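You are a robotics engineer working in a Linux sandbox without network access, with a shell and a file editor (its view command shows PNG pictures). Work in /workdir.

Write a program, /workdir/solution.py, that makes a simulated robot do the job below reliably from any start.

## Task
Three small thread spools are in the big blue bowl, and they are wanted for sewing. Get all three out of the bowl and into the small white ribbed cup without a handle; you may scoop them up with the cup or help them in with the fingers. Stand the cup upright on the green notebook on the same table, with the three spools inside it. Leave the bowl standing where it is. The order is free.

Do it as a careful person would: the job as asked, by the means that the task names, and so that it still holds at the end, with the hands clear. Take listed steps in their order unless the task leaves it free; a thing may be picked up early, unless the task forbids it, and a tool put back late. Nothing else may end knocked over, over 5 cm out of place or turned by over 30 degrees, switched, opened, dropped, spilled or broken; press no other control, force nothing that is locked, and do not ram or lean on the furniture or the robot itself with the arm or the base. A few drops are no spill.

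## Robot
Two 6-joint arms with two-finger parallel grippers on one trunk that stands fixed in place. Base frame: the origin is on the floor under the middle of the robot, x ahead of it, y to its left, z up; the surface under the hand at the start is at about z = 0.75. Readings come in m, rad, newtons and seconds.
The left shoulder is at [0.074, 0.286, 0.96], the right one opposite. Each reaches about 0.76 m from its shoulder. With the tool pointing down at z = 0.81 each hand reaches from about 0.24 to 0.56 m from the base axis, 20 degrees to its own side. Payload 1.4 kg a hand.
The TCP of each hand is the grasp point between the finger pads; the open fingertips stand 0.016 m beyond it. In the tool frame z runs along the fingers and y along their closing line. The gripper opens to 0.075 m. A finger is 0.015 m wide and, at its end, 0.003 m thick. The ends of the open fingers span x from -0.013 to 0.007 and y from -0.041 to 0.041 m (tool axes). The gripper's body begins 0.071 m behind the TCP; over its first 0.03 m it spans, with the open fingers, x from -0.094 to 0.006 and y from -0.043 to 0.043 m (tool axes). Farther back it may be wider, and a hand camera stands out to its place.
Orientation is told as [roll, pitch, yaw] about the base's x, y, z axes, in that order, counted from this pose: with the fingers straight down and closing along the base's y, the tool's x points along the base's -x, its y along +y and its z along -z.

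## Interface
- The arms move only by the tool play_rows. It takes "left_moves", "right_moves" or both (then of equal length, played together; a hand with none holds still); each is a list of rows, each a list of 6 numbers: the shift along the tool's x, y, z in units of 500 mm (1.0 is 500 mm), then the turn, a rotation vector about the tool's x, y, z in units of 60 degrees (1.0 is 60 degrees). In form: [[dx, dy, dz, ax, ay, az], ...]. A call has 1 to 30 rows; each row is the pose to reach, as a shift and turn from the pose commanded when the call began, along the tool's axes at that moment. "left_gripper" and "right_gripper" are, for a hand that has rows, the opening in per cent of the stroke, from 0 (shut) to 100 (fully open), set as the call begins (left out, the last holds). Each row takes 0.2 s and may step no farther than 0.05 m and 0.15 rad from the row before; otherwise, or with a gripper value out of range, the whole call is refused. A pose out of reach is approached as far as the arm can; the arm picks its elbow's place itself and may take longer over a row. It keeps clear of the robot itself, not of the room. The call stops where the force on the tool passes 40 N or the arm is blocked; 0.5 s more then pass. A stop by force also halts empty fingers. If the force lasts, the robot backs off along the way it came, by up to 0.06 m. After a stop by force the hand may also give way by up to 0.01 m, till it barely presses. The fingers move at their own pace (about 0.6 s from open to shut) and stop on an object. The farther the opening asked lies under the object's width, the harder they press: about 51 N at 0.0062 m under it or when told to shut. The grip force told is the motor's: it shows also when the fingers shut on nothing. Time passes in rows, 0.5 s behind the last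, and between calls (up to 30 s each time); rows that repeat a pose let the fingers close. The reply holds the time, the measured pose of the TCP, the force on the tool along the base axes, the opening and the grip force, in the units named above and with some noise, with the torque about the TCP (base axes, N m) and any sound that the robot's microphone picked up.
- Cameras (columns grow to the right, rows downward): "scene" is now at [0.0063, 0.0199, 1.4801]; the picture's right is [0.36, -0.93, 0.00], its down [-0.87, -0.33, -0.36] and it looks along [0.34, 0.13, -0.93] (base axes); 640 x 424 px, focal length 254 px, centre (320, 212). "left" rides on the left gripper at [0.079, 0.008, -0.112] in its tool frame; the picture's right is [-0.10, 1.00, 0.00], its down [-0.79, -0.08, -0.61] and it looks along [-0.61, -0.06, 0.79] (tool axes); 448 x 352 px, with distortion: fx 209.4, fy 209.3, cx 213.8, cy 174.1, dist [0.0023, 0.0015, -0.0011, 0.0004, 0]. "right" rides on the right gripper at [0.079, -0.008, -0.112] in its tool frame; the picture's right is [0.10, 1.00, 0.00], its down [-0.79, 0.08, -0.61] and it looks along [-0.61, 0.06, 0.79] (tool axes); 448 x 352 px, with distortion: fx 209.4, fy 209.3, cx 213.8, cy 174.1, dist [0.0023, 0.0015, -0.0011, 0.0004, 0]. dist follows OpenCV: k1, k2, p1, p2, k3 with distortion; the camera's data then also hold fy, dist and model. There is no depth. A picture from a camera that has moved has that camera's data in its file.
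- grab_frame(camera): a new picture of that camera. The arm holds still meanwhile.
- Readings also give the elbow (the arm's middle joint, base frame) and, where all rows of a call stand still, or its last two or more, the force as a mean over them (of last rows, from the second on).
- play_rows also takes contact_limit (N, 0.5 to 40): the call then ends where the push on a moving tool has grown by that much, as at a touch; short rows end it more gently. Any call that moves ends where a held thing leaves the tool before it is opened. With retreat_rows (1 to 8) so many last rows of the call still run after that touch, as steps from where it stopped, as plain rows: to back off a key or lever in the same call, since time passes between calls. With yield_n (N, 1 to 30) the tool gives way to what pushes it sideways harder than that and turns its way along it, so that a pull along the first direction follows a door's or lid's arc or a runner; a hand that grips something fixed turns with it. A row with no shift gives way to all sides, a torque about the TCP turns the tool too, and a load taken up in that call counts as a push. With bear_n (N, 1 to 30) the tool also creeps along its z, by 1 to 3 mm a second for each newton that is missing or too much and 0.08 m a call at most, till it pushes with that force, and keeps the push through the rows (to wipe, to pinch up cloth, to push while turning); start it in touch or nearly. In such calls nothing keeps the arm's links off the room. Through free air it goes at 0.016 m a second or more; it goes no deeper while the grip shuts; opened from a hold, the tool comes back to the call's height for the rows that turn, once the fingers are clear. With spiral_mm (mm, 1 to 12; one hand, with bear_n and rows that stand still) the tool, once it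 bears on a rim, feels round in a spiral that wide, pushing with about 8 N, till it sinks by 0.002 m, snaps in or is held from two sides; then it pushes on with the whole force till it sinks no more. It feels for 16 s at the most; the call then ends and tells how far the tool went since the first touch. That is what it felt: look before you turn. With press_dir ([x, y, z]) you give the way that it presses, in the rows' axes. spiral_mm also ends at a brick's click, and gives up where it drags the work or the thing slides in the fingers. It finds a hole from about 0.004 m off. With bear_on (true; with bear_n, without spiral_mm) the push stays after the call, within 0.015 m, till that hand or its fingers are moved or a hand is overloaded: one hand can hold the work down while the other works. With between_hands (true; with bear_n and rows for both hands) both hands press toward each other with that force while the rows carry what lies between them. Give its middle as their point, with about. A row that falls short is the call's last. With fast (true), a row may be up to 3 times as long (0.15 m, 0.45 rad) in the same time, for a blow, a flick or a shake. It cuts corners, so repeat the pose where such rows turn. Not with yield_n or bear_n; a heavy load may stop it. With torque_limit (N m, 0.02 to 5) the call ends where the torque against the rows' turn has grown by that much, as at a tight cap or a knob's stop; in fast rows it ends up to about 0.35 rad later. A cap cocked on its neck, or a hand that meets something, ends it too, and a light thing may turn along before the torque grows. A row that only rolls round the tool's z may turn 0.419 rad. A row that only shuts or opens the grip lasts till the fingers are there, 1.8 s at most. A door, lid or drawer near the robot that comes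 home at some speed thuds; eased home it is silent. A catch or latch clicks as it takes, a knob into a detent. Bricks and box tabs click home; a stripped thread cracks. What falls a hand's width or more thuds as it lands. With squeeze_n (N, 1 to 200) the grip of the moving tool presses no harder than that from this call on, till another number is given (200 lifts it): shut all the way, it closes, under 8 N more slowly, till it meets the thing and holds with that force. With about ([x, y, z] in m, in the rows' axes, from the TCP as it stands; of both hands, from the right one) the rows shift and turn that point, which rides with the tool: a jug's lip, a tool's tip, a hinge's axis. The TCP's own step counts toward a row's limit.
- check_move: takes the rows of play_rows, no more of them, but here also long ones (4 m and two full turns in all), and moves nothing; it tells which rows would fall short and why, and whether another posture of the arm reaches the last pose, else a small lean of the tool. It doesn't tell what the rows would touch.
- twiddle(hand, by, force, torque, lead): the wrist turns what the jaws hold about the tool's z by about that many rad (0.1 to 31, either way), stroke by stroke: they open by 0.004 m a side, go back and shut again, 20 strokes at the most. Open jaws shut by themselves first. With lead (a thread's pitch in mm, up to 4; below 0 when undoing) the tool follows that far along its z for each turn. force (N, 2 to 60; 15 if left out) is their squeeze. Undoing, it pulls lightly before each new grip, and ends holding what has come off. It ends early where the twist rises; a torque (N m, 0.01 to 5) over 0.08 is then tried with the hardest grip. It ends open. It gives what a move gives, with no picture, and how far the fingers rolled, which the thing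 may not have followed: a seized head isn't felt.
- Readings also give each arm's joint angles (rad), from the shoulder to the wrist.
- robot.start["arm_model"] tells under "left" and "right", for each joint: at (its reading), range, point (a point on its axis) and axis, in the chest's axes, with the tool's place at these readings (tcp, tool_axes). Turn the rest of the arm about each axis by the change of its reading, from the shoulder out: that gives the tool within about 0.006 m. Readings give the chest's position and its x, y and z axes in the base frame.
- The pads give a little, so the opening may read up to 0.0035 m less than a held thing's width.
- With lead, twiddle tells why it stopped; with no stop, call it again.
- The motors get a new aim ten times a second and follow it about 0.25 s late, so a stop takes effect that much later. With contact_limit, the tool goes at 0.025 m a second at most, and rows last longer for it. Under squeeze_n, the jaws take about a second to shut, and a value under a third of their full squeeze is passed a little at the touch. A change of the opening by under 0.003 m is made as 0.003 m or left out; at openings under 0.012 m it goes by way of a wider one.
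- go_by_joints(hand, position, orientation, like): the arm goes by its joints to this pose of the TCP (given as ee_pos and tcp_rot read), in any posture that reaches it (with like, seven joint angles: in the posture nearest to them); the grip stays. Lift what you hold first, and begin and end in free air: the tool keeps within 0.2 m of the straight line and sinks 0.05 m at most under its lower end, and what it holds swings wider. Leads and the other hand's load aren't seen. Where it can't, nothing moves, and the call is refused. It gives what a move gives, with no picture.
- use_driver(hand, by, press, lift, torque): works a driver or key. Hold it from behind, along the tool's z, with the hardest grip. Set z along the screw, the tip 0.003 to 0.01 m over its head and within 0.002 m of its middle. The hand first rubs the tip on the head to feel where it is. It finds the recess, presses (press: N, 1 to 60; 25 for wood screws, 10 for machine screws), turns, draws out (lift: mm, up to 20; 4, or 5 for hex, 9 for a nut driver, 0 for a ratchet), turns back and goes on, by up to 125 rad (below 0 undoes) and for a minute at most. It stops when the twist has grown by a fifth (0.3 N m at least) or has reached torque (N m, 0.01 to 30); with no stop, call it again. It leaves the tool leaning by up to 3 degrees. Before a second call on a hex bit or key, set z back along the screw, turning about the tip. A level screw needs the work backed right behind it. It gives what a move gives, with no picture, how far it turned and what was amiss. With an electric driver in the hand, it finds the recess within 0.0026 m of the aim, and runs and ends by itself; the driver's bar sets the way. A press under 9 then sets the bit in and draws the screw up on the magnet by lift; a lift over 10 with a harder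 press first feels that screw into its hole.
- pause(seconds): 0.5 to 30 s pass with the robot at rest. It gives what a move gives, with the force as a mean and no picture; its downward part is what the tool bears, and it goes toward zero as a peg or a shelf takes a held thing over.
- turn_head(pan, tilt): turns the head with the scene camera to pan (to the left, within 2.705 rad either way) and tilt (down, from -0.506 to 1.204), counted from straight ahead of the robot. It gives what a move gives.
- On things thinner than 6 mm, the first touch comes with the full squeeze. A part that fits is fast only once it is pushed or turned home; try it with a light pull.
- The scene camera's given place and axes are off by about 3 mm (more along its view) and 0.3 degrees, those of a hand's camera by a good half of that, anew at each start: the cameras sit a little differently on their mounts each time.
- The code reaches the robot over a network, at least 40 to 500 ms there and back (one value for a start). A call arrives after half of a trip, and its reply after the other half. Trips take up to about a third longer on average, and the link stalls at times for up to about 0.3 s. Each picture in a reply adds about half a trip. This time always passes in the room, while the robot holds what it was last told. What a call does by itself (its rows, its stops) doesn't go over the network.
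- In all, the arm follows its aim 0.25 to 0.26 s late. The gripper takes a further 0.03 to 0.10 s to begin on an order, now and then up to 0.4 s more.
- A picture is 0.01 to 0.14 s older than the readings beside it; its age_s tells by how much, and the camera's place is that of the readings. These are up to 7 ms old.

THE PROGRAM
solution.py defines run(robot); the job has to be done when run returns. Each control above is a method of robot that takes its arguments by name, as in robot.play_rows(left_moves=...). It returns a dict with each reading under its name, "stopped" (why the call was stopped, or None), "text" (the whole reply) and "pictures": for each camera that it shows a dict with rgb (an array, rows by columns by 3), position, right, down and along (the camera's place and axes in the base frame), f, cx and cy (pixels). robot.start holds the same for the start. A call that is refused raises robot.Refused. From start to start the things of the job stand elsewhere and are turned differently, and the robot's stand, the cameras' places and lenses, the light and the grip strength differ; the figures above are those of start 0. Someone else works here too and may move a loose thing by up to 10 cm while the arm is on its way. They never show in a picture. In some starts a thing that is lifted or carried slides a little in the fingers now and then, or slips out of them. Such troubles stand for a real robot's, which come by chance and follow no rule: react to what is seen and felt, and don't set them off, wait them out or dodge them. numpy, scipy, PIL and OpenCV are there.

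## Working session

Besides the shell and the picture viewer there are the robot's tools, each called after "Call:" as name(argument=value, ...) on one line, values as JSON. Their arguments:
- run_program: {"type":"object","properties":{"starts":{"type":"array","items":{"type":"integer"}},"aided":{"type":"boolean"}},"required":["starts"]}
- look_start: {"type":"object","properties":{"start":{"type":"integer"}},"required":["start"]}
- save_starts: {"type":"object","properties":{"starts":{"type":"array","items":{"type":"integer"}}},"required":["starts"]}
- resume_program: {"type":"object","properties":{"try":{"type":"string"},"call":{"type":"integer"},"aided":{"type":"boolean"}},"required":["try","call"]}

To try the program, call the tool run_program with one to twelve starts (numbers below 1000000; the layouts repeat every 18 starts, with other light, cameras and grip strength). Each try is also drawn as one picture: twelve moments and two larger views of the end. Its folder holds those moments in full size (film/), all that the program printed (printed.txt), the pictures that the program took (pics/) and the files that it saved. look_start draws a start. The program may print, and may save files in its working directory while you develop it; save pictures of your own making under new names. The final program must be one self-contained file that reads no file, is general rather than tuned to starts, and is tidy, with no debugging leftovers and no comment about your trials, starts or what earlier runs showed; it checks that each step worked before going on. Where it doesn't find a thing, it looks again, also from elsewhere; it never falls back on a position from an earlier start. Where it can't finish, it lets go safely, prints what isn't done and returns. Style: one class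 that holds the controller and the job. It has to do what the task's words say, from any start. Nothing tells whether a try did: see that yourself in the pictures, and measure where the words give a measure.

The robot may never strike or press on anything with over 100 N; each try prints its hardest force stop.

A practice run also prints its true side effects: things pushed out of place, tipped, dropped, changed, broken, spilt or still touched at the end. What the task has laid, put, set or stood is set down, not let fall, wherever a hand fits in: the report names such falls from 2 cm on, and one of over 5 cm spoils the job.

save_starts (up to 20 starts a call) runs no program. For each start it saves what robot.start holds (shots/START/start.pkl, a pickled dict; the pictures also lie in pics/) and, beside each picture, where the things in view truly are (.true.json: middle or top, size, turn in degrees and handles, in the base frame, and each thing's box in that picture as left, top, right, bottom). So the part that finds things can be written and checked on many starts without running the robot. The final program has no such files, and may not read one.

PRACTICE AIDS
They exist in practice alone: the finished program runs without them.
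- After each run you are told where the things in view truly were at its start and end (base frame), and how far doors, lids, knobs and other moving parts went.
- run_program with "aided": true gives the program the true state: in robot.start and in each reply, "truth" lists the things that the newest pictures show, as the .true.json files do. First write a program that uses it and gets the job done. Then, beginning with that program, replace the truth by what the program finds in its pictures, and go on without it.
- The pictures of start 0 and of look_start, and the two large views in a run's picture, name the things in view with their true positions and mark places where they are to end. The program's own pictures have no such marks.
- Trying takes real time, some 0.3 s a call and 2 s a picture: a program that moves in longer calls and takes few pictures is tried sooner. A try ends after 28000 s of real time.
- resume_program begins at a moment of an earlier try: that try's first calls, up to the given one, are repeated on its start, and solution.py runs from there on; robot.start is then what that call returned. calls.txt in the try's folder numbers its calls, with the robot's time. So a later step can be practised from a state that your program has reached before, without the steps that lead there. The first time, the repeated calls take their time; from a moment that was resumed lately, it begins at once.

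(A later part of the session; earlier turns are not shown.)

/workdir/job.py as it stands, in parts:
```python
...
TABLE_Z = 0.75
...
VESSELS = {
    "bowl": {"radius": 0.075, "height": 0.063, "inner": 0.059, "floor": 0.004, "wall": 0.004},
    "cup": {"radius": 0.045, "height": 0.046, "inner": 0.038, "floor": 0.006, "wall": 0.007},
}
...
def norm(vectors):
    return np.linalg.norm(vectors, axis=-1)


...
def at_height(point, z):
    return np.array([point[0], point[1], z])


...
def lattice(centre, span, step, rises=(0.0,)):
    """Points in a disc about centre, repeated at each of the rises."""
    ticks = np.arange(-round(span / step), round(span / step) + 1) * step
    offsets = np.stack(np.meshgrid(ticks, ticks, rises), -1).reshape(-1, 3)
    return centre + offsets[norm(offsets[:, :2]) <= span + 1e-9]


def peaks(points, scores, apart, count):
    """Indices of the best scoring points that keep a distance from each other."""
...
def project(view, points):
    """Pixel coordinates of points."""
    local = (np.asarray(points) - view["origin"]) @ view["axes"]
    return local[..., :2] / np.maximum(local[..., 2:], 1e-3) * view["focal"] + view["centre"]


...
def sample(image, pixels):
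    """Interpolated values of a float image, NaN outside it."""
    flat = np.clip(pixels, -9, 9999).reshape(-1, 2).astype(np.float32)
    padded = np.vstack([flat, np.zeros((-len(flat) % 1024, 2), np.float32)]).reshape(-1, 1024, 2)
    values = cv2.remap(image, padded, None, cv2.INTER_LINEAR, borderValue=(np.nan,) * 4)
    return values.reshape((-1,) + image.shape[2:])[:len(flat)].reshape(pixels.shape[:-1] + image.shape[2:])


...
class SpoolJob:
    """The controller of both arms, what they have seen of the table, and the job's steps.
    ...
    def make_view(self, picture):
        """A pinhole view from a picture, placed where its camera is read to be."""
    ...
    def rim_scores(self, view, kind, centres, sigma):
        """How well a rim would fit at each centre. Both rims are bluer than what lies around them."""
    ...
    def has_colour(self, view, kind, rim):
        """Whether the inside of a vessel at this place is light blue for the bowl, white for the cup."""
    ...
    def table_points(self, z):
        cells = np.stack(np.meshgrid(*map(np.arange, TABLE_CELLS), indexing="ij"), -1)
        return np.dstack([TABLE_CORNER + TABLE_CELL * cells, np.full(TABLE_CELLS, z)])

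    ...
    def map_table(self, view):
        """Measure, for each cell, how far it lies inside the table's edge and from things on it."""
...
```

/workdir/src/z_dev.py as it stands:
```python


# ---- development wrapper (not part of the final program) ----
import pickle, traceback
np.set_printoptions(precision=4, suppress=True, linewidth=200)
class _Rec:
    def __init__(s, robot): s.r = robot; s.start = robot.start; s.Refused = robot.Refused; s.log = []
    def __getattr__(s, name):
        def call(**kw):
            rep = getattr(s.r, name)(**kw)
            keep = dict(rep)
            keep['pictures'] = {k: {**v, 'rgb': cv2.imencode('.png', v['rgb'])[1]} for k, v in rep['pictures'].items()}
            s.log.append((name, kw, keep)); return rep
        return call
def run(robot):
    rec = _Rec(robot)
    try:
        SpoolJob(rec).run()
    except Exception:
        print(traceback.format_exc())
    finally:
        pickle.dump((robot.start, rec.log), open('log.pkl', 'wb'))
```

View /tmp/m.png

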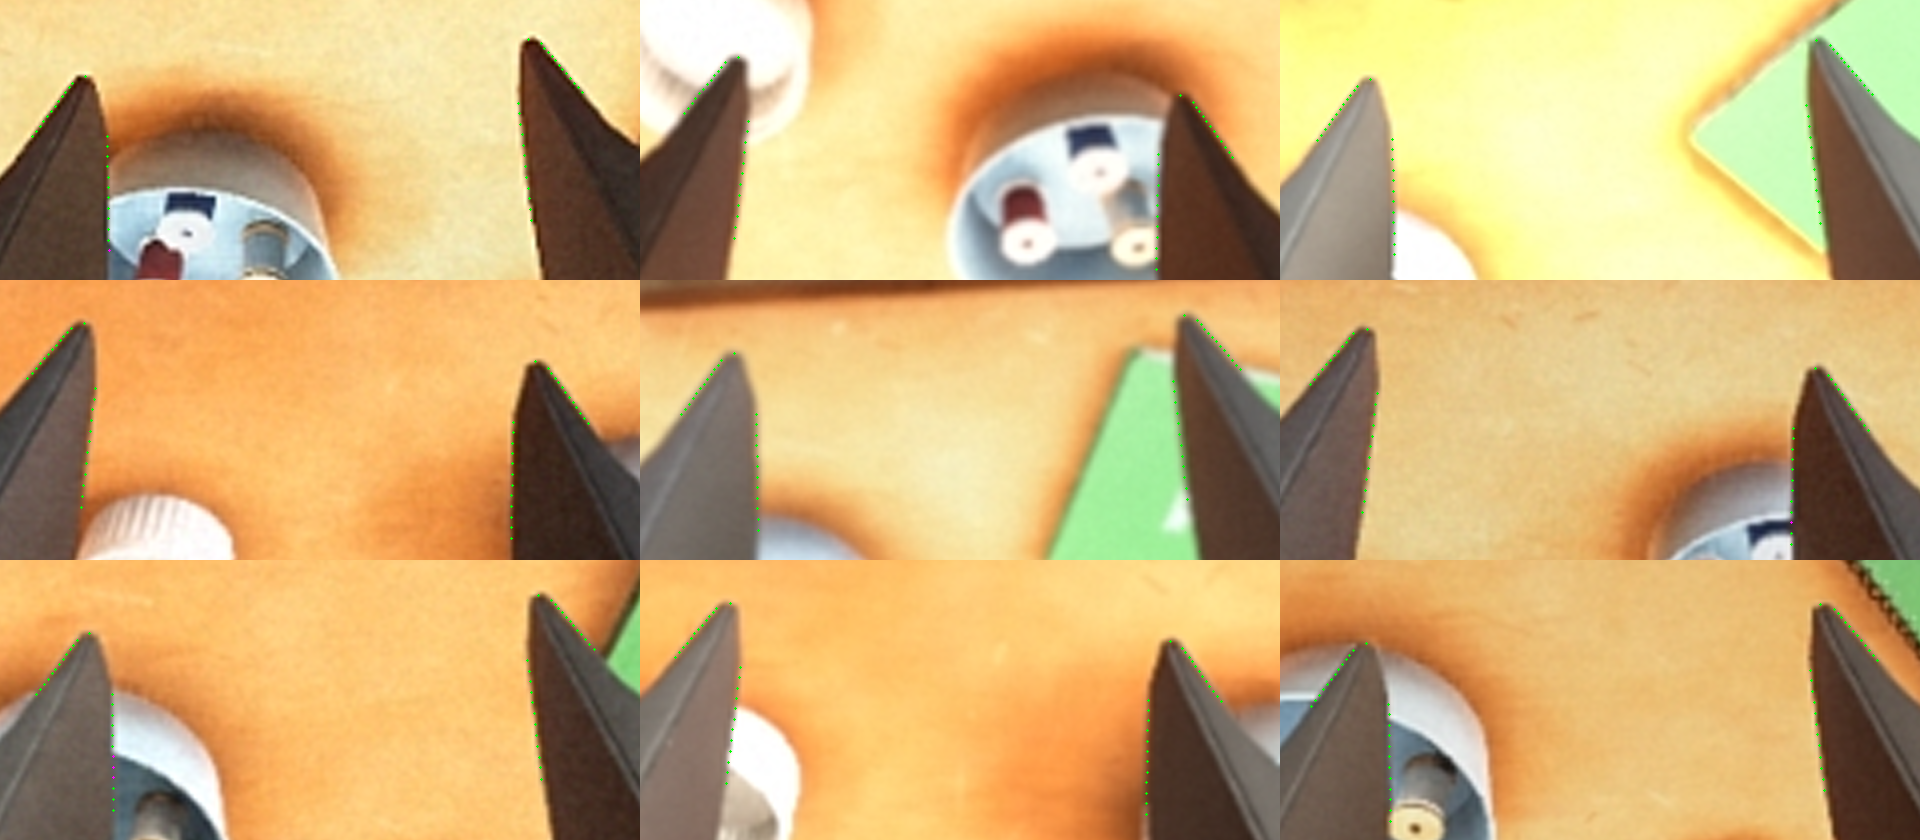

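```bash
cd /workdir; cat > /tmp/g.py <<'E'
import sys; sys.path.insert(0,'/workdir')
import pickle,numpy as np,cv2,time,json
from job import *
np.set_printoptions(precision=3,suppress=True)
class R: pass
tiles=[]
for s in (0,1,16,17):
    r=R(); r.start=pickle.load(open(f'shots/{s}/start.pkl','rb')); j=SpoolJob(r)
    log=pickle.load(open(f'runs/003_start{s}/log.pkl','rb'))
    pics=[rep['pictures']['scene'] for t,rep in log if 'scene' in rep['pictures']]
    tr={t['name']:t['centre'] for t in json.load(open(f'shots/{s}/pics/000_scene.true.json'))['things']}
    v=j.make_view(pics[0]); j.map_table(v)
    for k,n in (('bowl','washing bowl'),('cup','sorting dish')):
        C=j.table_points(TABLE_Z+VESSELS[k]['height'])[j.table['inside']>0.015]; C=C[C[:,0]<0.78]
        sc=j.rim_scores(v,k,C,1.3); pk=peaks(C,sc,0.012,4)
        print(s,k,[(round(norm((C[i]-tr[n])[:2]),3),round(sc[i],2),bool(j.has_colour(v,k,C[i]))) for i in pk])
        c=at_height(tr[n],TABLE_Z+VESSELS[k]['height'])
        col=sample(v['rgb'],project(v,lattice(c,.92*VESSELS[k]['radius'],.004)))
        print('   b/r',np.percentile(col[:,2]/col[:,0],[10,25,50,75,90]),'g/r',np.percentile(col[:,1]/col[:,0],[10,50,90]),np.median(col,0))
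        uv=project(v,c); crop=cv2.getRectSubPix(v['rgb'],(70,70),tuple(map(float,uv))); 
        tiles.append(cv2.resize(np.vstack([crop[...,::-1],crop[...,[2,2,2]]]),None,fx=3,fy=3,interpolation=cv2.INTER_CUBIC))
cv2.imwrite('/tmp/m.png',np.hstack(tiles))
E
python3 /tmp/g.py 2>&1 | sed 's/np.float64//g'
```

```text
[ WARN:0@1.623] global loadsave.cpp:1063 imwrite_ Unsupported depth image for selected encoder is fallbacked to CV_8U.
0 bowl [((0.172), (0.31), False), ((0.471), (0.29), False), ((0.174), (0.29), False), ((0.563), (0.28), False)]
   b/r [0.985 1.011 1.095 1.203 1.29 ] g/r [1.    1.078 1.176] [209.517 228.032 233.468]
0 cup [((0.002), (0.67), True), ((0.014), (0.45), True), ((0.029), (0.38), True), ((0.011), (0.36), True)]
   b/r [0.856 0.948 0.989 0.998 1.   ] g/r [0.946 0.999 1.001] [254.424 254.238 251.397]
1 bowl [((0.008), (0.63), True), ((0.006), (0.46), True), ((0.019), (0.46), True), ((0.676), (0.44), False)]
   b/r [0.831 1.027 1.194 1.324 1.401] g/r [0.925 1.144 1.263] [133.015 150.107 155.991]
1 cup [((0.009), (0.62), True), ((0.926), (0.58), False), ((0.019), (0.52), True), ((0.938), (0.51), False)]
   b/r [0.784 0.829 0.882 0.924 0.945] g/r [0.903 0.953 0.976] [216.045 205.179 189.605]
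16 bowl [((0.003), (0.76), True), ((0.01), (0.49), True), ((0.014), (0.43), True), ((0.01), (0.37), True)]
   b/r [0.874 1.043 1.14  1.185 1.217] g/r [0.975 1.119 1.181] [162.939 182.522 183.301]
16 cup [((0.003), (0.66), True), ((0.887), (0.51), False), ((0.025), (0.5), True), ((0.889), (0.5), False)]
   b/r [0.805 0.85  0.901 0.942 0.983] g/r [0.929 0.978 0.999] [252.099 245.683 225.857]
17 bowl [((0.012), (0.62), True), ((0.006), (0.56), True), ((0.006), (0.48), True), ((0.022), (0.42), True)]
   b/r [0.859 1.004 1.145 1.225 1.279] g/r [0.957 1.119 1.204] [154.816 166.335 167.421]
17 cup [((0.006), (0.64), True), ((0.88), (0.62), False), ((0.011), (0.54), True), ((0.543), (0.53), True)]
   b/r [0.818 0.839 0.88  0.932 0.974] g/r [0.93  0.963 0.998] [241.96  233.538 213.599]
```

View /tmp/m.png

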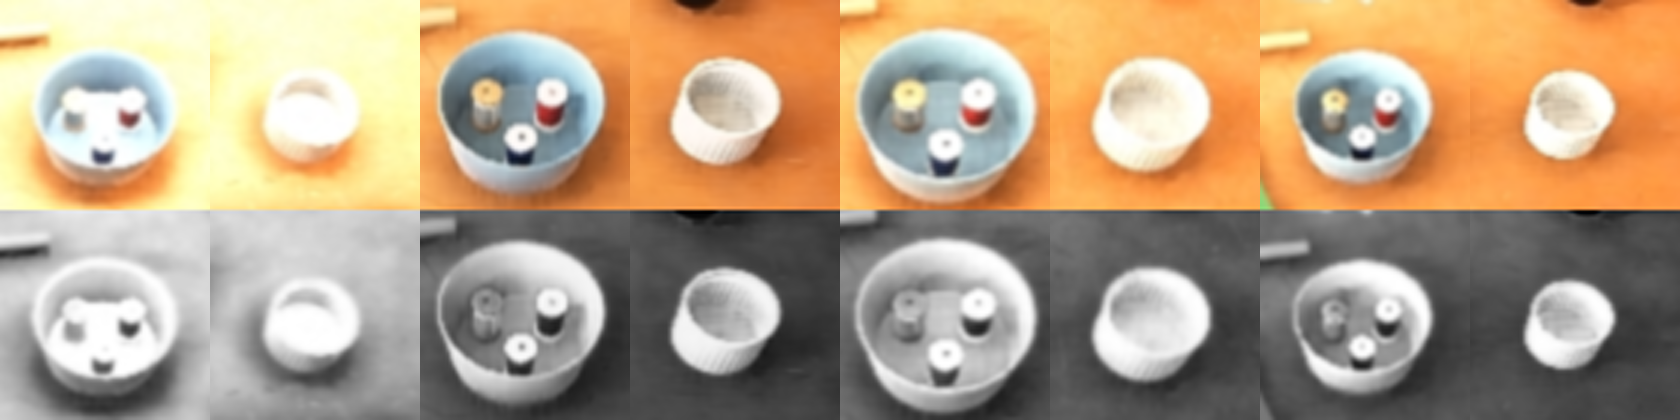

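```bash
cd /workdir && ls && wc -l src/* && cat build.sh && cat src/a_head.py
```

```text
build.sh
devlib.py
e1.py
e2.py
job.py
kin.py
mont.py
ov.py
per0.py
pics
runs
shots
solution.py
src
start0
t_survey.py
tab.py
  172 src/a_head.py
  189 src/b_motion.py
  269 src/c_vision.py
  280 src/d_job.py
   22 src/z_dev.py
  932 total
#!/bin/bash
cd /workdir; cat src/[a-y]_*.py > job.py
if [ "$1" = final ]; then cp job.py solution.py; else cat job.py src/z_dev.py > solution.py; fi
"""Move three thread spools from the blue bowl into the white cup and stand the cup on the notebook.

The head camera maps the table. The empty cup is pinched by its wall and stood close to the bowl,
the spools are set into it one by one, and the filled cup is carried low over the table to the
notebook. Every fine move is measured in the hand camera against the rim of the bowl or the cup,
which also tells how far the hand truly is from where the motors read it.

Lengths are in metres and angles in radians, in the base frame unless a name says otherwise.
"""
import cv2
import numpy as np
from scipy.spatial.transform import Rotation

HANDS = ("left", "right")
UP = np.array([0.0, 0.0, 1.0])
TOOL_DOWN = np.diag([-1.0, 1.0, -1.0])
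STROKE = 0.075
PINCH_POINT = np.array([-0.002, 0.0, 0.008])    # middle of the fingertips' faces, tool frame
CAMERA_POINT = np.array([0.085, 0.0, -0.12])    # middle of the hand camera's housing, tool frame

TABLE_Z = 0.75
NOTEBOOK_SIZE = np.array([0.155, 0.21])
NOTEBOOK_Z = TABLE_Z + 0.013
# Outer radius and height of the rim, inner radius at the floor, and height of the floor.
VESSELS = {
    "bowl": {"radius": 0.075, "height": 0.063, "inner": 0.059, "floor": 0.004, "wall": 0.004},
    "cup": {"radius": 0.045, "height": 0.046, "inner": 0.038, "floor": 0.006, "wall": 0.007},
}
CUP, BOWL = VESSELS["cup"], VESSELS["bowl"]
SPOOL_COUNT = 3
SPOOL_RADIUS = 0.014
SPOOL_HALF = 0.0215
THREAD_RADIUS = 0.012
HOLE_RADIUS = 0.003
FLANGE = 0.003

TABLE_CELL = 0.004                              # the table map: cell size, corner and cells in x, y
TABLE_CORNER = np.array([0.16, -0.8])
TABLE_CELLS = (200, 400)


def turn(vector):
    """The rotation matrix of a rotation vector."""
    return cv2.Rodrigues(np.asarray(vector, float))[0]


def turn_vector(matrix):
    """The rotation vector of a rotation matrix."""
    return Rotation.from_matrix(matrix).as_rotvec()


def norm(vectors):
    return np.linalg.norm(vectors, axis=-1)


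def unit(vectors):
    return vectors / (norm(vectors)[..., None] + 1e-12)


def turn_between(source, goal):
    """The smallest rotation that takes one unit vector to another."""
    axis = np.cross(source, goal)
    return turn(unit(axis) * np.arctan2(norm(axis), source @ goal))


def heading(angle):
    """Level unit vectors at these angles from the base's x."""
    return np.stack([np.cos(angle), np.sin(angle), np.zeros_like(angle, float)], -1)


def bearing(vector):
    return np.arctan2(vector[..., 1], vector[..., 0])


def wrap(angle):
    return (angle + np.pi) % (2 * np.pi) - np.pi


def at_height(point, z):
    return np.array([point[0], point[1], z])


def tool_axes(yaw, tilt):
    """Tool axes with the jaws closing level and the fingers leaning by tilt from down toward yaw."""
    return turn(yaw * UP) @ turn([0.0, -tilt, 0.0]) @ TOOL_DOWN


def ring(radius, count):
    """Points and tangents of a level circle about the origin."""
    spokes = heading(np.arange(count) * 2 * np.pi / count)
    return radius * spokes, np.cross(UP, spokes)


def lattice(centre, span, step, rises=(0.0,)):
    """Points in a disc about centre, repeated at each of the rises."""
    ticks = np.arange(-round(span / step), round(span / step) + 1) * step
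    offsets = np.stack(np.meshgrid(ticks, ticks, rises), -1).reshape(-1, 3)
    return centre + offsets[norm(offsets[:, :2]) <= span + 1e-9]


def peaks(points, scores, apart, count):
    """Indices of the best scoring points that keep a distance from each other."""
    scores, found = np.array(scores, float), []
    while len(found) < count and np.isfinite(scores).any():
        found.append(int(np.argmax(scores)))
        scores[norm(points - points[found[-1]]) < apart] = -np.inf
    return found


def blur(image, sigma):
    return cv2.GaussianBlur(np.ascontiguousarray(image), (0, 0), sigma)


def project(view, points):
    """Pixel coordinates of points."""
    local = (np.asarray(points) - view["origin"]) @ view["axes"]
    return local[..., :2] / np.maximum(local[..., 2:], 1e-3) * view["focal"] + view["centre"]


def project_edges(view, points, tangents):
    """Pixels of edge points and their normals, which point out of a circle seen from above."""
    pixels = project(view, points)
    along = project(view, points + 1e-4 * tangents) - pixels
    return pixels, unit(np.stack([-along[..., 1], along[..., 0]], -1))


def sample(image, pixels):
    """Interpolated values of a float image, NaN outside it."""
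    flat = np.clip(pixels, -9, 9999).reshape(-1, 2).astype(np.float32)
    padded = np.vstack([flat, np.zeros((-len(flat) % 1024, 2), np.float32)]).reshape(-1, 1024, 2)
    values = cv2.remap(image, padded, None, cv2.INTER_LINEAR, borderValue=(np.nan,) * 4)
    return values.reshape((-1,) + image.shape[2:])[:len(flat)].reshape(pixels.shape[:-1] + image.shape[2:])


def fit_outline(view, image, outline, guess, spread, windows=(6, 4, 2.5, 2.5), faint=2.0):
    """Fit the parameters of outline(parameters) -> (points, tangents) to the edges of an image.

    In a grey image an edge has to get darker along its normal; in a colour image any change counts.
    The parameters are held to the guess within spread. Returns them, and for each point of the
    outline whether it lies on an edge.
    """
    guess, spread = np.array(guess, float), np.array(spread, float)
    fitted = guess.copy()
    for window in windows:
        pixels, normals = project_edges(view, *outline(fitted))
        steps = np.arange(-window, window + 0.01, 0.25)
        probes = pixels[:, None] + steps[:, None] * normals[:, None]
        half = 0.75 * normals[:, None]
        drop = np.nan_to_num(sample(image, probes - half) - sample(image, probes + half)) / 1.5
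        if image.ndim == 3:
            drop = norm(drop) / np.sqrt(3)
        rows = np.arange(len(pixels))
        best = np.argmax(drop * (1 - 0.5 * (steps / window) ** 2), axis=1)
        for _ in range(3):
            near = np.clip(best[:, None] + [-1, 0, 1], 0, len(steps) - 1)
            best = near[rows, np.argmax(drop[rows[:, None], near], axis=1)]
        strength, edges = drop[rows, best], probes[rows, best]
        found = (strength > faint) & (best > 0) & (best < len(steps) - 1)

        def misses(parameters):
            return np.sum((project(view, outline(parameters)[0]) - edges) * normals, axis=1)

        for _ in range(3):
            miss = misses(fitted)
            slope = np.column_stack([misses(fitted + d) - miss for d in 1e-5 * np.eye(len(guess))]) / 1e-5
            weight = found * np.clip(strength / (4 * faint), 0, 1) / (1 + (4 * miss / window) ** 2) ** 2
            stiffness = slope.T @ (weight[:, None] * slope) + np.diag(spread ** -2)
            pull = slope.T @ (weight * miss) + (fitted - guess) / spread ** 2
            fitted = fitted - np.linalg.solve(stiffness, pull)
    return fitted, found & (np.abs(misses(fitted)) < 1.0)
```

```bash
cd /workdir && cat src/b_motion.py && cat src/z_dev.py
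```

```text
class SpoolJob:
    """The controller of both arms, what they have seen of the table, and the job's steps.

    A pose is a pair of the TCP's position and the tool's axes. A spool is a pair of its centre and
    its axis. A vessel is known by the centre of its rim.
    """

    def __init__(self, robot):
        self.robot = robot
        self.readings = dict(robot.start)
        self.chains = {hand: self.read_chain(hand) for hand in HANDS}
        self.shift = {hand: np.zeros(3) for hand in HANDS}      # true less read position
        self.lean = {hand: np.eye(3) for hand in HANDS}         # turns read axes into true ones
        self.mounts = {hand: [] for hand in HANDS}              # measured errors of the camera's place
        self.aim = {hand: self.read_pose(hand) for hand in HANDS}
        self.parked = {hand: False for hand in HANDS}
        self.rims = {"bowl": None, "cup": None}
        self.notebook = None                                    # centre and angle of the short side
        self.table = None                                       # maps: inside the edge, free of things
        self.packed = []                                        # spools in the cup, from its rim's centre

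    # ------------------------------------------------------------------ the arms' geometry

    def read_chain(self, hand):
        model = self.readings["arm_model"][hand]
        chest = np.array(self.readings["chest position"])
        real = [i for i, (low, high) in enumerate(model["range"]) if high > low]
        chain = {key: np.array(model[key], float)[real] for key in ("at", "range", "point", "axis")}
        chain["point"] += chest
        chain["tcp"] = chest + model["tcp"]
        chain["tool"] = Rotation.from_matrix(np.transpose(model["tool_axes"])).as_matrix()
        return chain

    def forward(self, hand, joints):
        """The pose at these joint angles, and its Jacobian."""
        chain = self.chains[hand]
        axes, origin, hinges, points = np.eye(3), np.zeros(3), [], []
        for axis, point, angle in zip(chain["axis"], chain["point"], joints - chain["at"]):
            hinges.append(axes @ axis)
            points.append(axes @ point + origin)
            axes = axes @ turn(axis * angle)
            origin = points[-1] - axes @ point
        position = axes @ chain["tcp"] + origin
        jacobian = np.hstack([np.cross(hinges, position - np.array(points)), hinges]).T
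        return position, axes @ chain["tool"], jacobian

    def reaches(self, hand, position, axes):
        """Whether the arm gets to a pose with its elbow bent and its joints off their ends."""
        chain = self.chains[hand]
        low, high = chain["range"][:, 0] + 0.12, chain["range"][:, 1] - 0.12
        low[2] = 0.6
        joints = np.array([0.0, 0.7, 1.6, 0.6, np.pi / 2, 0.0])
        joints[0] = self.azimuth(hand, position) * chain["axis"][0, 2]
        scale = np.array([1.0, 1.0, 1.0, 0.2, 0.2, 0.2])
        for _ in range(20):
            now, now_axes, jacobian = self.forward(hand, joints)
            error = scale * np.r_[position - now, cv2.Rodrigues(axes @ now_axes.T)[0].ravel()]
            if norm(error) < 1e-3:
                return True
            jacobian = scale[:, None] * jacobian
            step = jacobian.T @ np.linalg.solve(jacobian @ jacobian.T + 1e-4 * np.eye(6), error)
            joints = np.clip(joints + step / max(1.0, np.abs(step).max() / 0.5), low, high)
        return False

    def shoulder(self, hand):
        return self.chains[hand]["point"][0]

    def azimuth(self, hand, point):
        return bearing(point - self.shoulder(hand))

    def distance(self, hand, point):
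        return norm((point - self.shoulder(hand))[..., :2])

    def easy_tilt(self, hand, point, least=0.2):
        """How far the fingers lean outward to work at a point without stretching the arm."""
        return float(np.clip((self.distance(hand, point) - 0.425) / 0.255, least, 0.85))

    # ------------------------------------------------------------------ moving

    def read_pose(self, hand):
        axes = Rotation.from_euler("xyz", self.readings[f"{hand}_tcp_rot"]).as_matrix() @ TOOL_DOWN
        return np.array(self.readings[f"{hand}_ee_pos"]), axes

    def pose(self, hand):
        """The best estimate of the tool's true pose."""
        position, axes = self.read_pose(hand)
        return position + self.shift[hand], self.lean[hand] @ axes

    def width(self, hand):
        return self.readings[f"{hand}_gripper_width"]

    def play(self, hand, aims, step, opening=None):
        """Command the hand through these aims. Returns whether it got through without a stop."""
        poses, (last, last_axes) = [], self.aim[hand]
        for position, axes in aims:
            swing = turn_vector(axes @ last_axes.T)
            count = int(max(1, np.ceil(norm(position - last) / step), np.ceil(norm(swing) / 0.12)))
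            poses += [(last + (position - last) * k / count, turn(swing * k / count) @ last_axes)
                      for k in range(1, count + 1)]
            last, last_axes = position, axes
        for first in range(0, len(poses), 30):
            batch, (start, start_axes) = poses[first:first + 30], self.aim[hand]
            rows = [np.r_[(position - start) @ start_axes / 0.5,
                          turn_vector(start_axes.T @ axes) / (np.pi / 3)].tolist()
                    for position, axes in batch]
            order = {f"{hand}_moves": rows}
            if opening is not None:
                order[f"{hand}_gripper"] = float(np.clip(100 * opening / STROKE, 0, 100))
            self.readings.update(self.robot.play_rows(**order))
            self.parked[hand] = False
            self.aim[hand] = batch[-1]
            if self.readings["stopped"]:
                print(f"The {hand} hand was stopped: {self.readings['stopped']}")
                self.aim[hand] = self.read_pose(hand)
                return False
        return True

    def move(self, hand, poses, step=0.03, opening=None):
        """Go through these poses, to within the joints' friction."""
        aims = [(position - self.shift[hand], self.lean[hand].T @ axes) for position, axes in poses]
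        return self.play(hand, aims, step, opening)

    def nudge(self, hand, offset, axes=None, step=0.012):
        """Shift the aim by an offset, and turn to the axes if they are given."""
        position, aim_axes = self.aim[hand]
        return self.play(hand, [(position + offset, aim_axes if axes is None else self.lean[hand].T @ axes)], step)

    def settle(self, hand, position, axes=None, within=0.001, tries=4):
        """Go to a pose close by and work off what friction leaves, without pressing on an obstacle.

        Returns what is then left of the way.
        """
        for attempt in range(tries):
            error = position - self.pose(hand)[0]
            if norm(error[:2]) < within and abs(error[2]) < 1.5 * within and (attempt or axes is None):
                break
            if attempt and norm(self.aim[hand][0] - self.read_pose(hand)[0]) > 0.018:
                break
            if not self.nudge(hand, error, axes):
                break
        return position - self.pose(hand)[0]

    def grip(self, hand, opening):
        """Set the jaws' opening and return the width that they come to."""
        self.play(hand, [self.aim[hand]] * 3, 1.0, opening)
        return self.width(hand)

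    def travel(self, hand, position, axes, opening=None):
        """Take the empty hand to a pose over the top of what stands on the table."""
        other = HANDS[1 - HANDS.index(hand)]
        self.park(other)
        return self.move(hand, self.arch(hand, position, axes), 0.04, opening)

    def arch(self, hand, position, axes):
        """Poses that lead up, round the shoulder and down again to a pose."""
        start, start_axes = self.pose(hand)
        far = norm((position - start)[:2]) > 0.2
        height = TABLE_Z + (0.2 if far else 0.105)
        ends = [self.drawn_in(hand, at_height(end, max(end[2], height)), end_axes)
                for end, end_axes in ((start, start_axes), (position, axes))]
        if start[2] >= height - 0.01:
            ends[0] = start
        yaws = [self.azimuth(hand, end) + wrap(bearing(a[:, 1]) - np.pi / 2 - self.azimuth(hand, end))
                for end, a in zip(ends, (start_axes, axes))]
        first, last = (turn(-yaw * UP) @ a for yaw, a in zip(yaws, (start_axes, axes)))
        poses = [(at_height(start, max(start[2], TABLE_Z + 0.095)), start_axes)]
        for part in np.linspace(0, 1, 4 if far else 3):
            upright = turn(part * turn_vector(last @ first.T)) @ first
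            between = turn((yaws[0] + part * (yaws[1] - yaws[0])) * UP) @ upright
            poses.append((self.drawn_in(hand, ends[0] + part * (ends[1] - ends[0]), between), between))
        poses.append((position, axes))
        return [pose for pose, before in zip(poses, [(start, start_axes)] + poses)
                if norm(pose[0] - before[0]) > 0.004 or not np.allclose(pose[1], before[1], atol=0.02)] or poses[-1:]

    def drawn_in(self, hand, position, axes):
        """The position, drawn toward the shoulder as far as is needed to reach it."""
        inward = -heading(self.azimuth(hand, position))
        for back in np.arange(0, 0.16, 0.015):
            if self.reaches(hand, position + back * inward, axes):
                return position + back * inward
        return position

    def park(self, hand):
        """Swing the empty hand out of the head camera's view and of the other arm's way."""
        if not self.parked[hand]:
            yaw = np.sign(self.shoulder(hand)[1]) * 0.95
            position = at_height(self.shoulder(hand) + 0.27 * heading(yaw), TABLE_Z + 0.24)
            self.parked[hand] = self.move(hand, self.arch(hand, position, tool_axes(yaw, 0.0)), 0.045)



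# ---- development wrapper (not part of the final program) ----
import pickle, traceback
np.set_printoptions(precision=4, suppress=True, linewidth=200)
class _Rec:
    def __init__(s, robot): s.r = robot; s.start = robot.start; s.Refused = robot.Refused; s.log = []
    def __getattr__(s, name):
        def call(**kw):
            rep = getattr(s.r, name)(**kw)
            keep = dict(rep)
            keep['pictures'] = {k: {**v, 'rgb': cv2.imencode('.png', v['rgb'])[1]} for k, v in rep['pictures'].items()}
            s.log.append((name, kw, keep)); return rep
        return call
def run(robot):
    rec = _Rec(robot)
    try:
        SpoolJob(rec).run()
    except Exception:
        print(traceback.format_exc())
    finally:
        pickle.dump((robot.start, rec.log), open('log.pkl', 'wb'))
```

```bash
cd /workdir && cat src/c_vision.py
```

```text
    # ------------------------------------------------------------------ cameras

    def make_view(self, picture):
        """A pinhole view from a picture, placed where its camera is read to be."""
        focal = np.array([picture["f"], picture.get("fy", picture["f"])], float)
        centre = np.array([picture["cx"], picture["cy"]], float)
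        rgb = np.ascontiguousarray(picture["rgb"])
        if picture.get("dist") is not None:
            matrix = np.array([[focal[0], 0, centre[0]], [0, focal[1], centre[1]], [0, 0, 1]])
            maps = cv2.initUndistortRectifyMap(matrix, np.array(picture["dist"], float), None, matrix,
                                               rgb.shape[1::-1], cv2.CV_32FC1)
            rgb = cv2.remap(rgb, *maps, cv2.INTER_CUBIC, borderMode=cv2.BORDER_REPLICATE)
        axes = np.column_stack([picture["right"], picture["down"], picture["along"]])
        return {"origin": np.array(picture["position"], float), "axes": Rotation.from_matrix(axes).as_matrix(),
                "focal": focal, "centre": centre, "rgb": blur(rgb.astype(np.float32), 0.7)}

    def head_view(self):
        return self.make_view(self.robot.grab_frame(camera="scene")["pictures"]["scene"])

    def hand_view(self, hand, picture=None):
        """A view of the hand's camera, placed by the best estimate of the tool's pose."""
        view = self.make_view(picture or self.robot.grab_frame(camera=hand)["pictures"][hand])
        position, axes = self.read_pose(hand)
        view["origin"], view["axes"] = (view["origin"] - position) @ axes, axes.T @ view["axes"]
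        if self.width(hand) > 0.04:
            self.measure_mount(hand, view)
        if self.mounts[hand]:
            view["origin"] = view["origin"] - np.median(self.mounts[hand], axis=0)
        view["on_tool"] = view["origin"], view["axes"]
        self.place_view(hand, view)
        return view

    def place_view(self, hand, view):
        position, axes = self.pose(hand)
        view["origin"], view["axes"] = position + axes @ view["on_tool"][0], axes @ view["on_tool"][1]

    def measure_mount(self, hand, view):
        """Find the open fingertips in a view in the tool frame, to learn where the camera truly sits."""
        half, rise = self.width(hand) / 2, np.linspace(0.002, 0.018, 12)
        points, tangents = [], []
        for side in (1, -1):
            outer = np.column_stack([0.0056 + 0 * rise, side * (half + 0.0029 + 0.185 * rise), 0.016 - rise])
            inner = np.column_stack([-0.0044 - 0.87 * rise, side * (half + 0 * rise), 0.016 - rise])
            points += [outer, inner, [[0.0056, side * (half + 0.0015), 0.016]] * 3]
            tangents += [side * np.gradient(outer, axis=0), -side * np.gradient(inner, axis=0), [[0, 1, 0]] * 3]
        points, tangents = np.vstack(points), unit(np.vstack(tangents))
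        error, on_edge = fit_outline(view, view["rgb"].max(axis=2), lambda x: (points + x, tangents),
                                     np.zeros(3), [0.003] * 3, (8, 5, 3, 2.5))
        if on_edge.mean() > 0.85:
            self.mounts[hand].append(error)

    # ------------------------------------------------------------------ finding the bowl and the cup

    def rim_scores(self, view, kind, centres, sigma):
        """How well a rim would fit at each centre. Both rims are bluer than what lies around them."""
        blue = blur(view["rgb"][..., 2], sigma)
        slope = np.dstack([cv2.Sobel(blue, -1, 1, 0, scale=0.125), cv2.Sobel(blue, -1, 0, 1, scale=0.125)])
        slope /= norm(slope)[..., None] + 1.5
        points, tangents = ring(VESSELS[kind]["radius"], 36)
        pixels, normals = project_edges(view, centres[:, None] + points, tangents)
        fall = -np.nan_to_num(np.sum(sample(slope, pixels) * normals, axis=-1))
        return np.mean(np.maximum(fall, 0) ** 3, axis=1)

    def has_colour(self, view, kind, rim):
        """Whether the inside of a vessel at this place is light blue for the bowl, white for the cup."""
        colours = sample(view["rgb"], project(view, lattice(rim, 0.92 * VESSELS[kind]["radius"], 0.004)))
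        colours = colours[np.isfinite(colours[:, 0])]
        if len(colours) < 30:
            return False
        red, green, blue = colours.T
        if kind == "bowl":
            return np.mean((blue > 1.06 * red) & (green > 0.98 * red) & (green > 0.65 * blue)) > 0.25
        return np.mean((blue > 0.72 * red) & (blue < 1.15 * red) & (green < 1.12 * red) & (red > 110)) > 0.3

    def find_rim(self, view, kind, centres, spread, least=0.45):
        """The centre and the axis of the vessel's rim, sought about these centres, or None."""
        points, tangents = ring(VESSELS[kind]["radius"], 120)

        def outline(x):
            axes = turn([x[3], x[4], 0.0])
            return x[:3] + points @ axes.T, tangents @ axes.T

        best, best_support = None, least
        scores = self.rim_scores(view, kind, centres, 1.3)
        for index in peaks(centres, scores, 0.012, 5):
            if scores[index] < 0.5 * scores.max():
                break
            x, on_edge = fit_outline(view, view["rgb"][..., 2], outline, np.r_[centres[index], 0, 0], spread)
            if on_edge.mean() > best_support + 0.04 * (best is not None) and self.has_colour(view, kind, x[:3]):
                best, best_support = (x[:3], turn([x[3], x[4], 0.0]) @ UP), on_edge.mean()
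        return best

    def anchor(self, hand, view, kind, span=0.025):
        """Find a standing vessel in the hand's view and correct the hand's pose and the view by it.

        If the vessel is not where it was, its place is corrected instead. Returns whether it was seen.
        """
        spread, known = [0.02, 0.02, 0.02, 0.05, 0.05], self.rims[kind]
        found = self.find_rim(view, kind, lattice(known, span, 0.003, np.arange(-2, 3) * 0.006), spread)
        if found is None:
            found = self.find_rim(view, kind, lattice(known, 0.13, 0.004, (-0.008, 0, 0.008)), spread, 0.55)
        if found is None or found[1][2] < np.cos(0.2) or abs(found[0][2] - known[2]) > 0.035:
            return False
        level, position = turn_between(found[1], UP), self.pose(hand)[0]
        error = known - (position + level @ (found[0] - position))
        if norm(error[:2]) > 0.015:
            self.rims[kind] = known - at_height(error, 0.0)
            error[:2] = 0.0
        self.lean[hand] = level @ self.lean[hand]
        self.shift[hand] = self.shift[hand] + error
        self.place_view(hand, view)
        return True

    # ------------------------------------------------------------------ mapping the table

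    def table_points(self, z):
        cells = np.stack(np.meshgrid(*map(np.arange, TABLE_CELLS), indexing="ij"), -1)
        return np.dstack([TABLE_CORNER + TABLE_CELL * cells, np.full(TABLE_CELLS, z)])

    def top_view(self, view, z):
        """The red, green and blue of the table map's cells at a height."""
        return np.moveaxis(np.nan_to_num(sample(view["rgb"], project(view, self.table_points(z)))), -1, 0)

    def largest_patch(self, mask, trim):
        mask = cv2.morphologyEx(mask.astype(np.uint8), cv2.MORPH_OPEN, np.ones((trim, trim), np.uint8))
        count, labels, stats, _ = cv2.connectedComponentsWithStats(mask)
        return labels == 1 + np.argmax(stats[1:, cv2.CC_STAT_AREA]) if count > 1 else mask > 0

    def map_table(self, view):
        """Measure, for each cell, how far it lies inside the table's edge and from things on it."""
        red, green, blue = self.top_view(view, TABLE_Z)
        orange = (red > 1.45 * blue) & (red >= 0.98 * green)
        if orange.sum() < 5000:
            return False
        bright = red > 0.72 * np.median(red[orange])
        top = self.largest_patch(orange & bright, 5)
        hull = cv2.convexHull(cv2.findNonZero(top.astype(np.uint8)))
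        inside = cv2.fillConvexPoly(np.zeros(TABLE_CELLS, np.uint8), hull, 1)
        things = ~((orange & (red > 0.45 * np.median(red[top]))) | ((red > 235) & (green > 235)))
        things &= cv2.erode(inside, np.ones((7, 7), np.uint8)) > 0
        self.table = {"inside": TABLE_CELL * cv2.distanceTransform(inside, cv2.DIST_L2, 5), "things": things}
        return True

    def on_map(self, field, points):
        """A table map's values at these points."""
        cells = (points[..., :2] - TABLE_CORNER) / TABLE_CELL
        return np.nan_to_num(sample(field, cells[..., ::-1]))

    def find_notebook(self, view):
        """The centre and the short side's angle of the green notebook, or None."""
        red, green, blue = self.top_view(view, NOTEBOOK_Z)
        cover = self.largest_patch((green > 1.1 * red) & (green > 1.1 * blue) & (green > 70), 3)
        if cover.sum() * TABLE_CELL ** 2 < 0.45 * NOTEBOOK_SIZE.prod():
            return None
        points = self.table_points(NOTEBOOK_Z)[cover][:, :2].astype(np.float32)
        centre, size, angle = cv2.minAreaRect(points)
        if np.abs(np.sort(size) - NOTEBOOK_SIZE).max() > 0.025:
            return None
        return at_height(centre, NOTEBOOK_Z), np.radians(angle) + np.pi / 2 * (size[0] > size[1])

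    def notebook_margin(self, points):
        """How far points lie inside the notebook's edge; negative outside."""
        centre, angle = self.notebook
        beyond = np.abs((points - centre) @ turn(angle * UP))[..., :2] - NOTEBOOK_SIZE / 2
        return -norm(np.maximum(beyond, 0)) - np.minimum(beyond.max(axis=-1), 0)

    def find_vessel(self, view, kind):
        """The rim's centre of a vessel anywhere on the near part of the table, or None."""
        centres = self.table_points(TABLE_Z)[self.table["inside"] > 0.015]
        centres = centres[(centres[:, 0] < 0.78) & (np.abs(centres[:, 1]) < 0.62)]
        centres[:, 2] += VESSELS[kind]["height"] + (NOTEBOOK_Z - TABLE_Z) * (self.notebook_margin(centres) > 0)
        if kind == "cup":
            centres = centres[norm((centres - self.rims["bowl"])[:, :2]) > 0.1]
        found = self.find_rim(view, kind, centres, [0.01, 0.01, 1e-4, 1e-4, 1e-4], 0.35)
        return None if found is None else found[0]

    def survey(self):
        """Clear the view and map the table, the notebook, the bowl and the cup."""
        for hand in HANDS:
            self.park(hand)
        for pan, tilt in ((0.0, 1.05), (-0.35, 1.15), (0.35, 1.15), (0.0, 0.85)):
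            if norm(np.subtract(self.readings["head pan, tilt"], (pan, tilt))) > 0.02:
                self.readings.update(self.robot.turn_head(pan=pan, tilt=tilt))
            view = self.head_view()
            notebook = self.find_notebook(view) if self.map_table(view) else None
            if notebook is None:
                continue
            self.notebook = notebook
            for kind in ("bowl", "cup"):
                rim = self.find_vessel(view, kind)
                if rim is None:
                    break
                self.rims[kind] = rim
            else:
                return view
        raise RuntimeError("the notebook, the bowl and the cup were not all found")

    # ------------------------------------------------------------------ finding spools

    def spool_points(self, view, centres, axes, along, radius, angle):
        """Points and tangents on spools: along the axis toward the camera, at an angle from the front."""
        sight = view["origin"] - centres
        axes = axes * np.where(np.sum(axes * sight, axis=-1) < 0, -1, 1)[..., None]
        side = unit(np.cross(axes, sight))
        axes, side, front = (v[..., None, :] for v in (axes, side, np.cross(side, axes)))
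        along, radius, angle = (np.asarray(v, float)[:, None] for v in np.broadcast_arrays(along, radius, angle))
        points = centres[..., None, :] + along * axes + radius * (np.cos(angle) * front + np.sin(angle) * side)
        return points, np.cos(angle) * side - np.sin(angle) * front, axes

    def spool_outline(self, view, centres, axes):
        """The visible edges of spools: the hole, the flanges and the sides of the thread."""
        front, inner = np.linspace(-1.3, 1.3, 12), SPOOL_HALF - FLANGE
        parts = [(SPOOL_HALF, HOLE_RADIUS, np.linspace(0, 2 * np.pi, 12, endpoint=False)),
                 (SPOOL_HALF, SPOOL_RADIUS, np.pi + np.linspace(-1.7, 1.7, 16)),
                 (inner, SPOOL_RADIUS, front), (-inner, THREAD_RADIUS, front), (-SPOOL_HALF, SPOOL_RADIUS, front),
                 (np.linspace(-0.015, 0.007, 8), THREAD_RADIUS, 1.48),
                 (np.linspace(-0.015, 0.007, 8), THREAD_RADIUS, -1.48)]
        table = np.hstack([np.broadcast_arrays(*part) for part in parts])
        points, tangents, axes = self.spool_points(view, centres, axes, *table)
        tangents[..., -16:, :] = axes
        return points, tangents

    def hole_scores(self, view, centres, axes):
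        """How clearly a dark hole in a light, even flange shows on the near end of each spool."""
        spokes = np.linspace(0, 2 * np.pi, 10, endpoint=False)
        radii = np.r_[np.full(10, 0.0012), np.full(10, 0.0065), np.full(10, 0.0105)]
        points = self.spool_points(view, centres, axes, SPOOL_HALF, radii, np.tile(spokes, 3))[0]
        grey = sample(np.ascontiguousarray(view["rgb"].mean(axis=2)), project(view, points))
        flange = np.sort(grey[..., 10:], axis=-1)
        return np.nan_to_num((flange[..., 1] - grey[..., :10].mean(axis=-1)) / (flange[..., -2] + 20), nan=-1.0)

    def fit_spool(self, view, spool, spread, swing=1e-4):
        """Refine a spool's pose. Returns it and the share of its outline that shows."""
        centre, axis = spool

        def outline(x):
            return self.spool_outline(view, x[:3], turn(x[3:]) @ axis)

        x, on_edge = fit_outline(view, view["rgb"], outline, np.r_[centre, 0, 0, 0],
                                 np.r_[spread, np.broadcast_to(swing, 3)], (3, 2, 2), 2.5)
        return (x[:3], turn(x[3:]) @ axis), on_edge.mean()

    def standing_spools(self, view, kind):
        """The spools that stand upright in a vessel."""
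        vessel, rim = VESSELS[kind], self.rims[kind]
        middle = at_height(rim, rim[2] - vessel["height"] + vessel["floor"] + SPOOL_HALF)
        centres = lattice(middle, vessel["inner"] - 0.008, 0.001)
        scores = self.hole_scores(view, centres, UP)
        spools = []
        for index in peaks(centres, scores, 0.022, SPOOL_COUNT):
            if scores[index] > 0.04:
                spool, shown = self.fit_spool(view, (centres[index], UP), [0.001, 0.001, 1e-4])
                if shown > 0.25:
                    spools.append(spool)
        return spools

    def held_spool(self, hand, view, expected):
        """The spool between the fingers in the tool frame, sought about where it is expected, or None."""
        position, axes = self.pose(hand)
        ticks = np.arange(-0.012, 0.0121, 0.001)
        offsets = np.stack(np.meshgrid(ticks, (-0.001, 0, 0.001), ticks), -1).reshape(-1, 3)
        centre, axis = expected
        centres = position + (centre * [1, 0, 1] + offsets) @ axes.T
        scores = self.hole_scores(view, centres, axes @ axis) - 4 * norm(offsets)
        spool, shown = self.fit_spool(view, (centres[np.argmax(scores)], axes @ axis), [0.003] * 3, 0.04)
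        if shown < 0.45:
            return None
        return (spool[0] - position) @ axes, spool[1] @ axes
```

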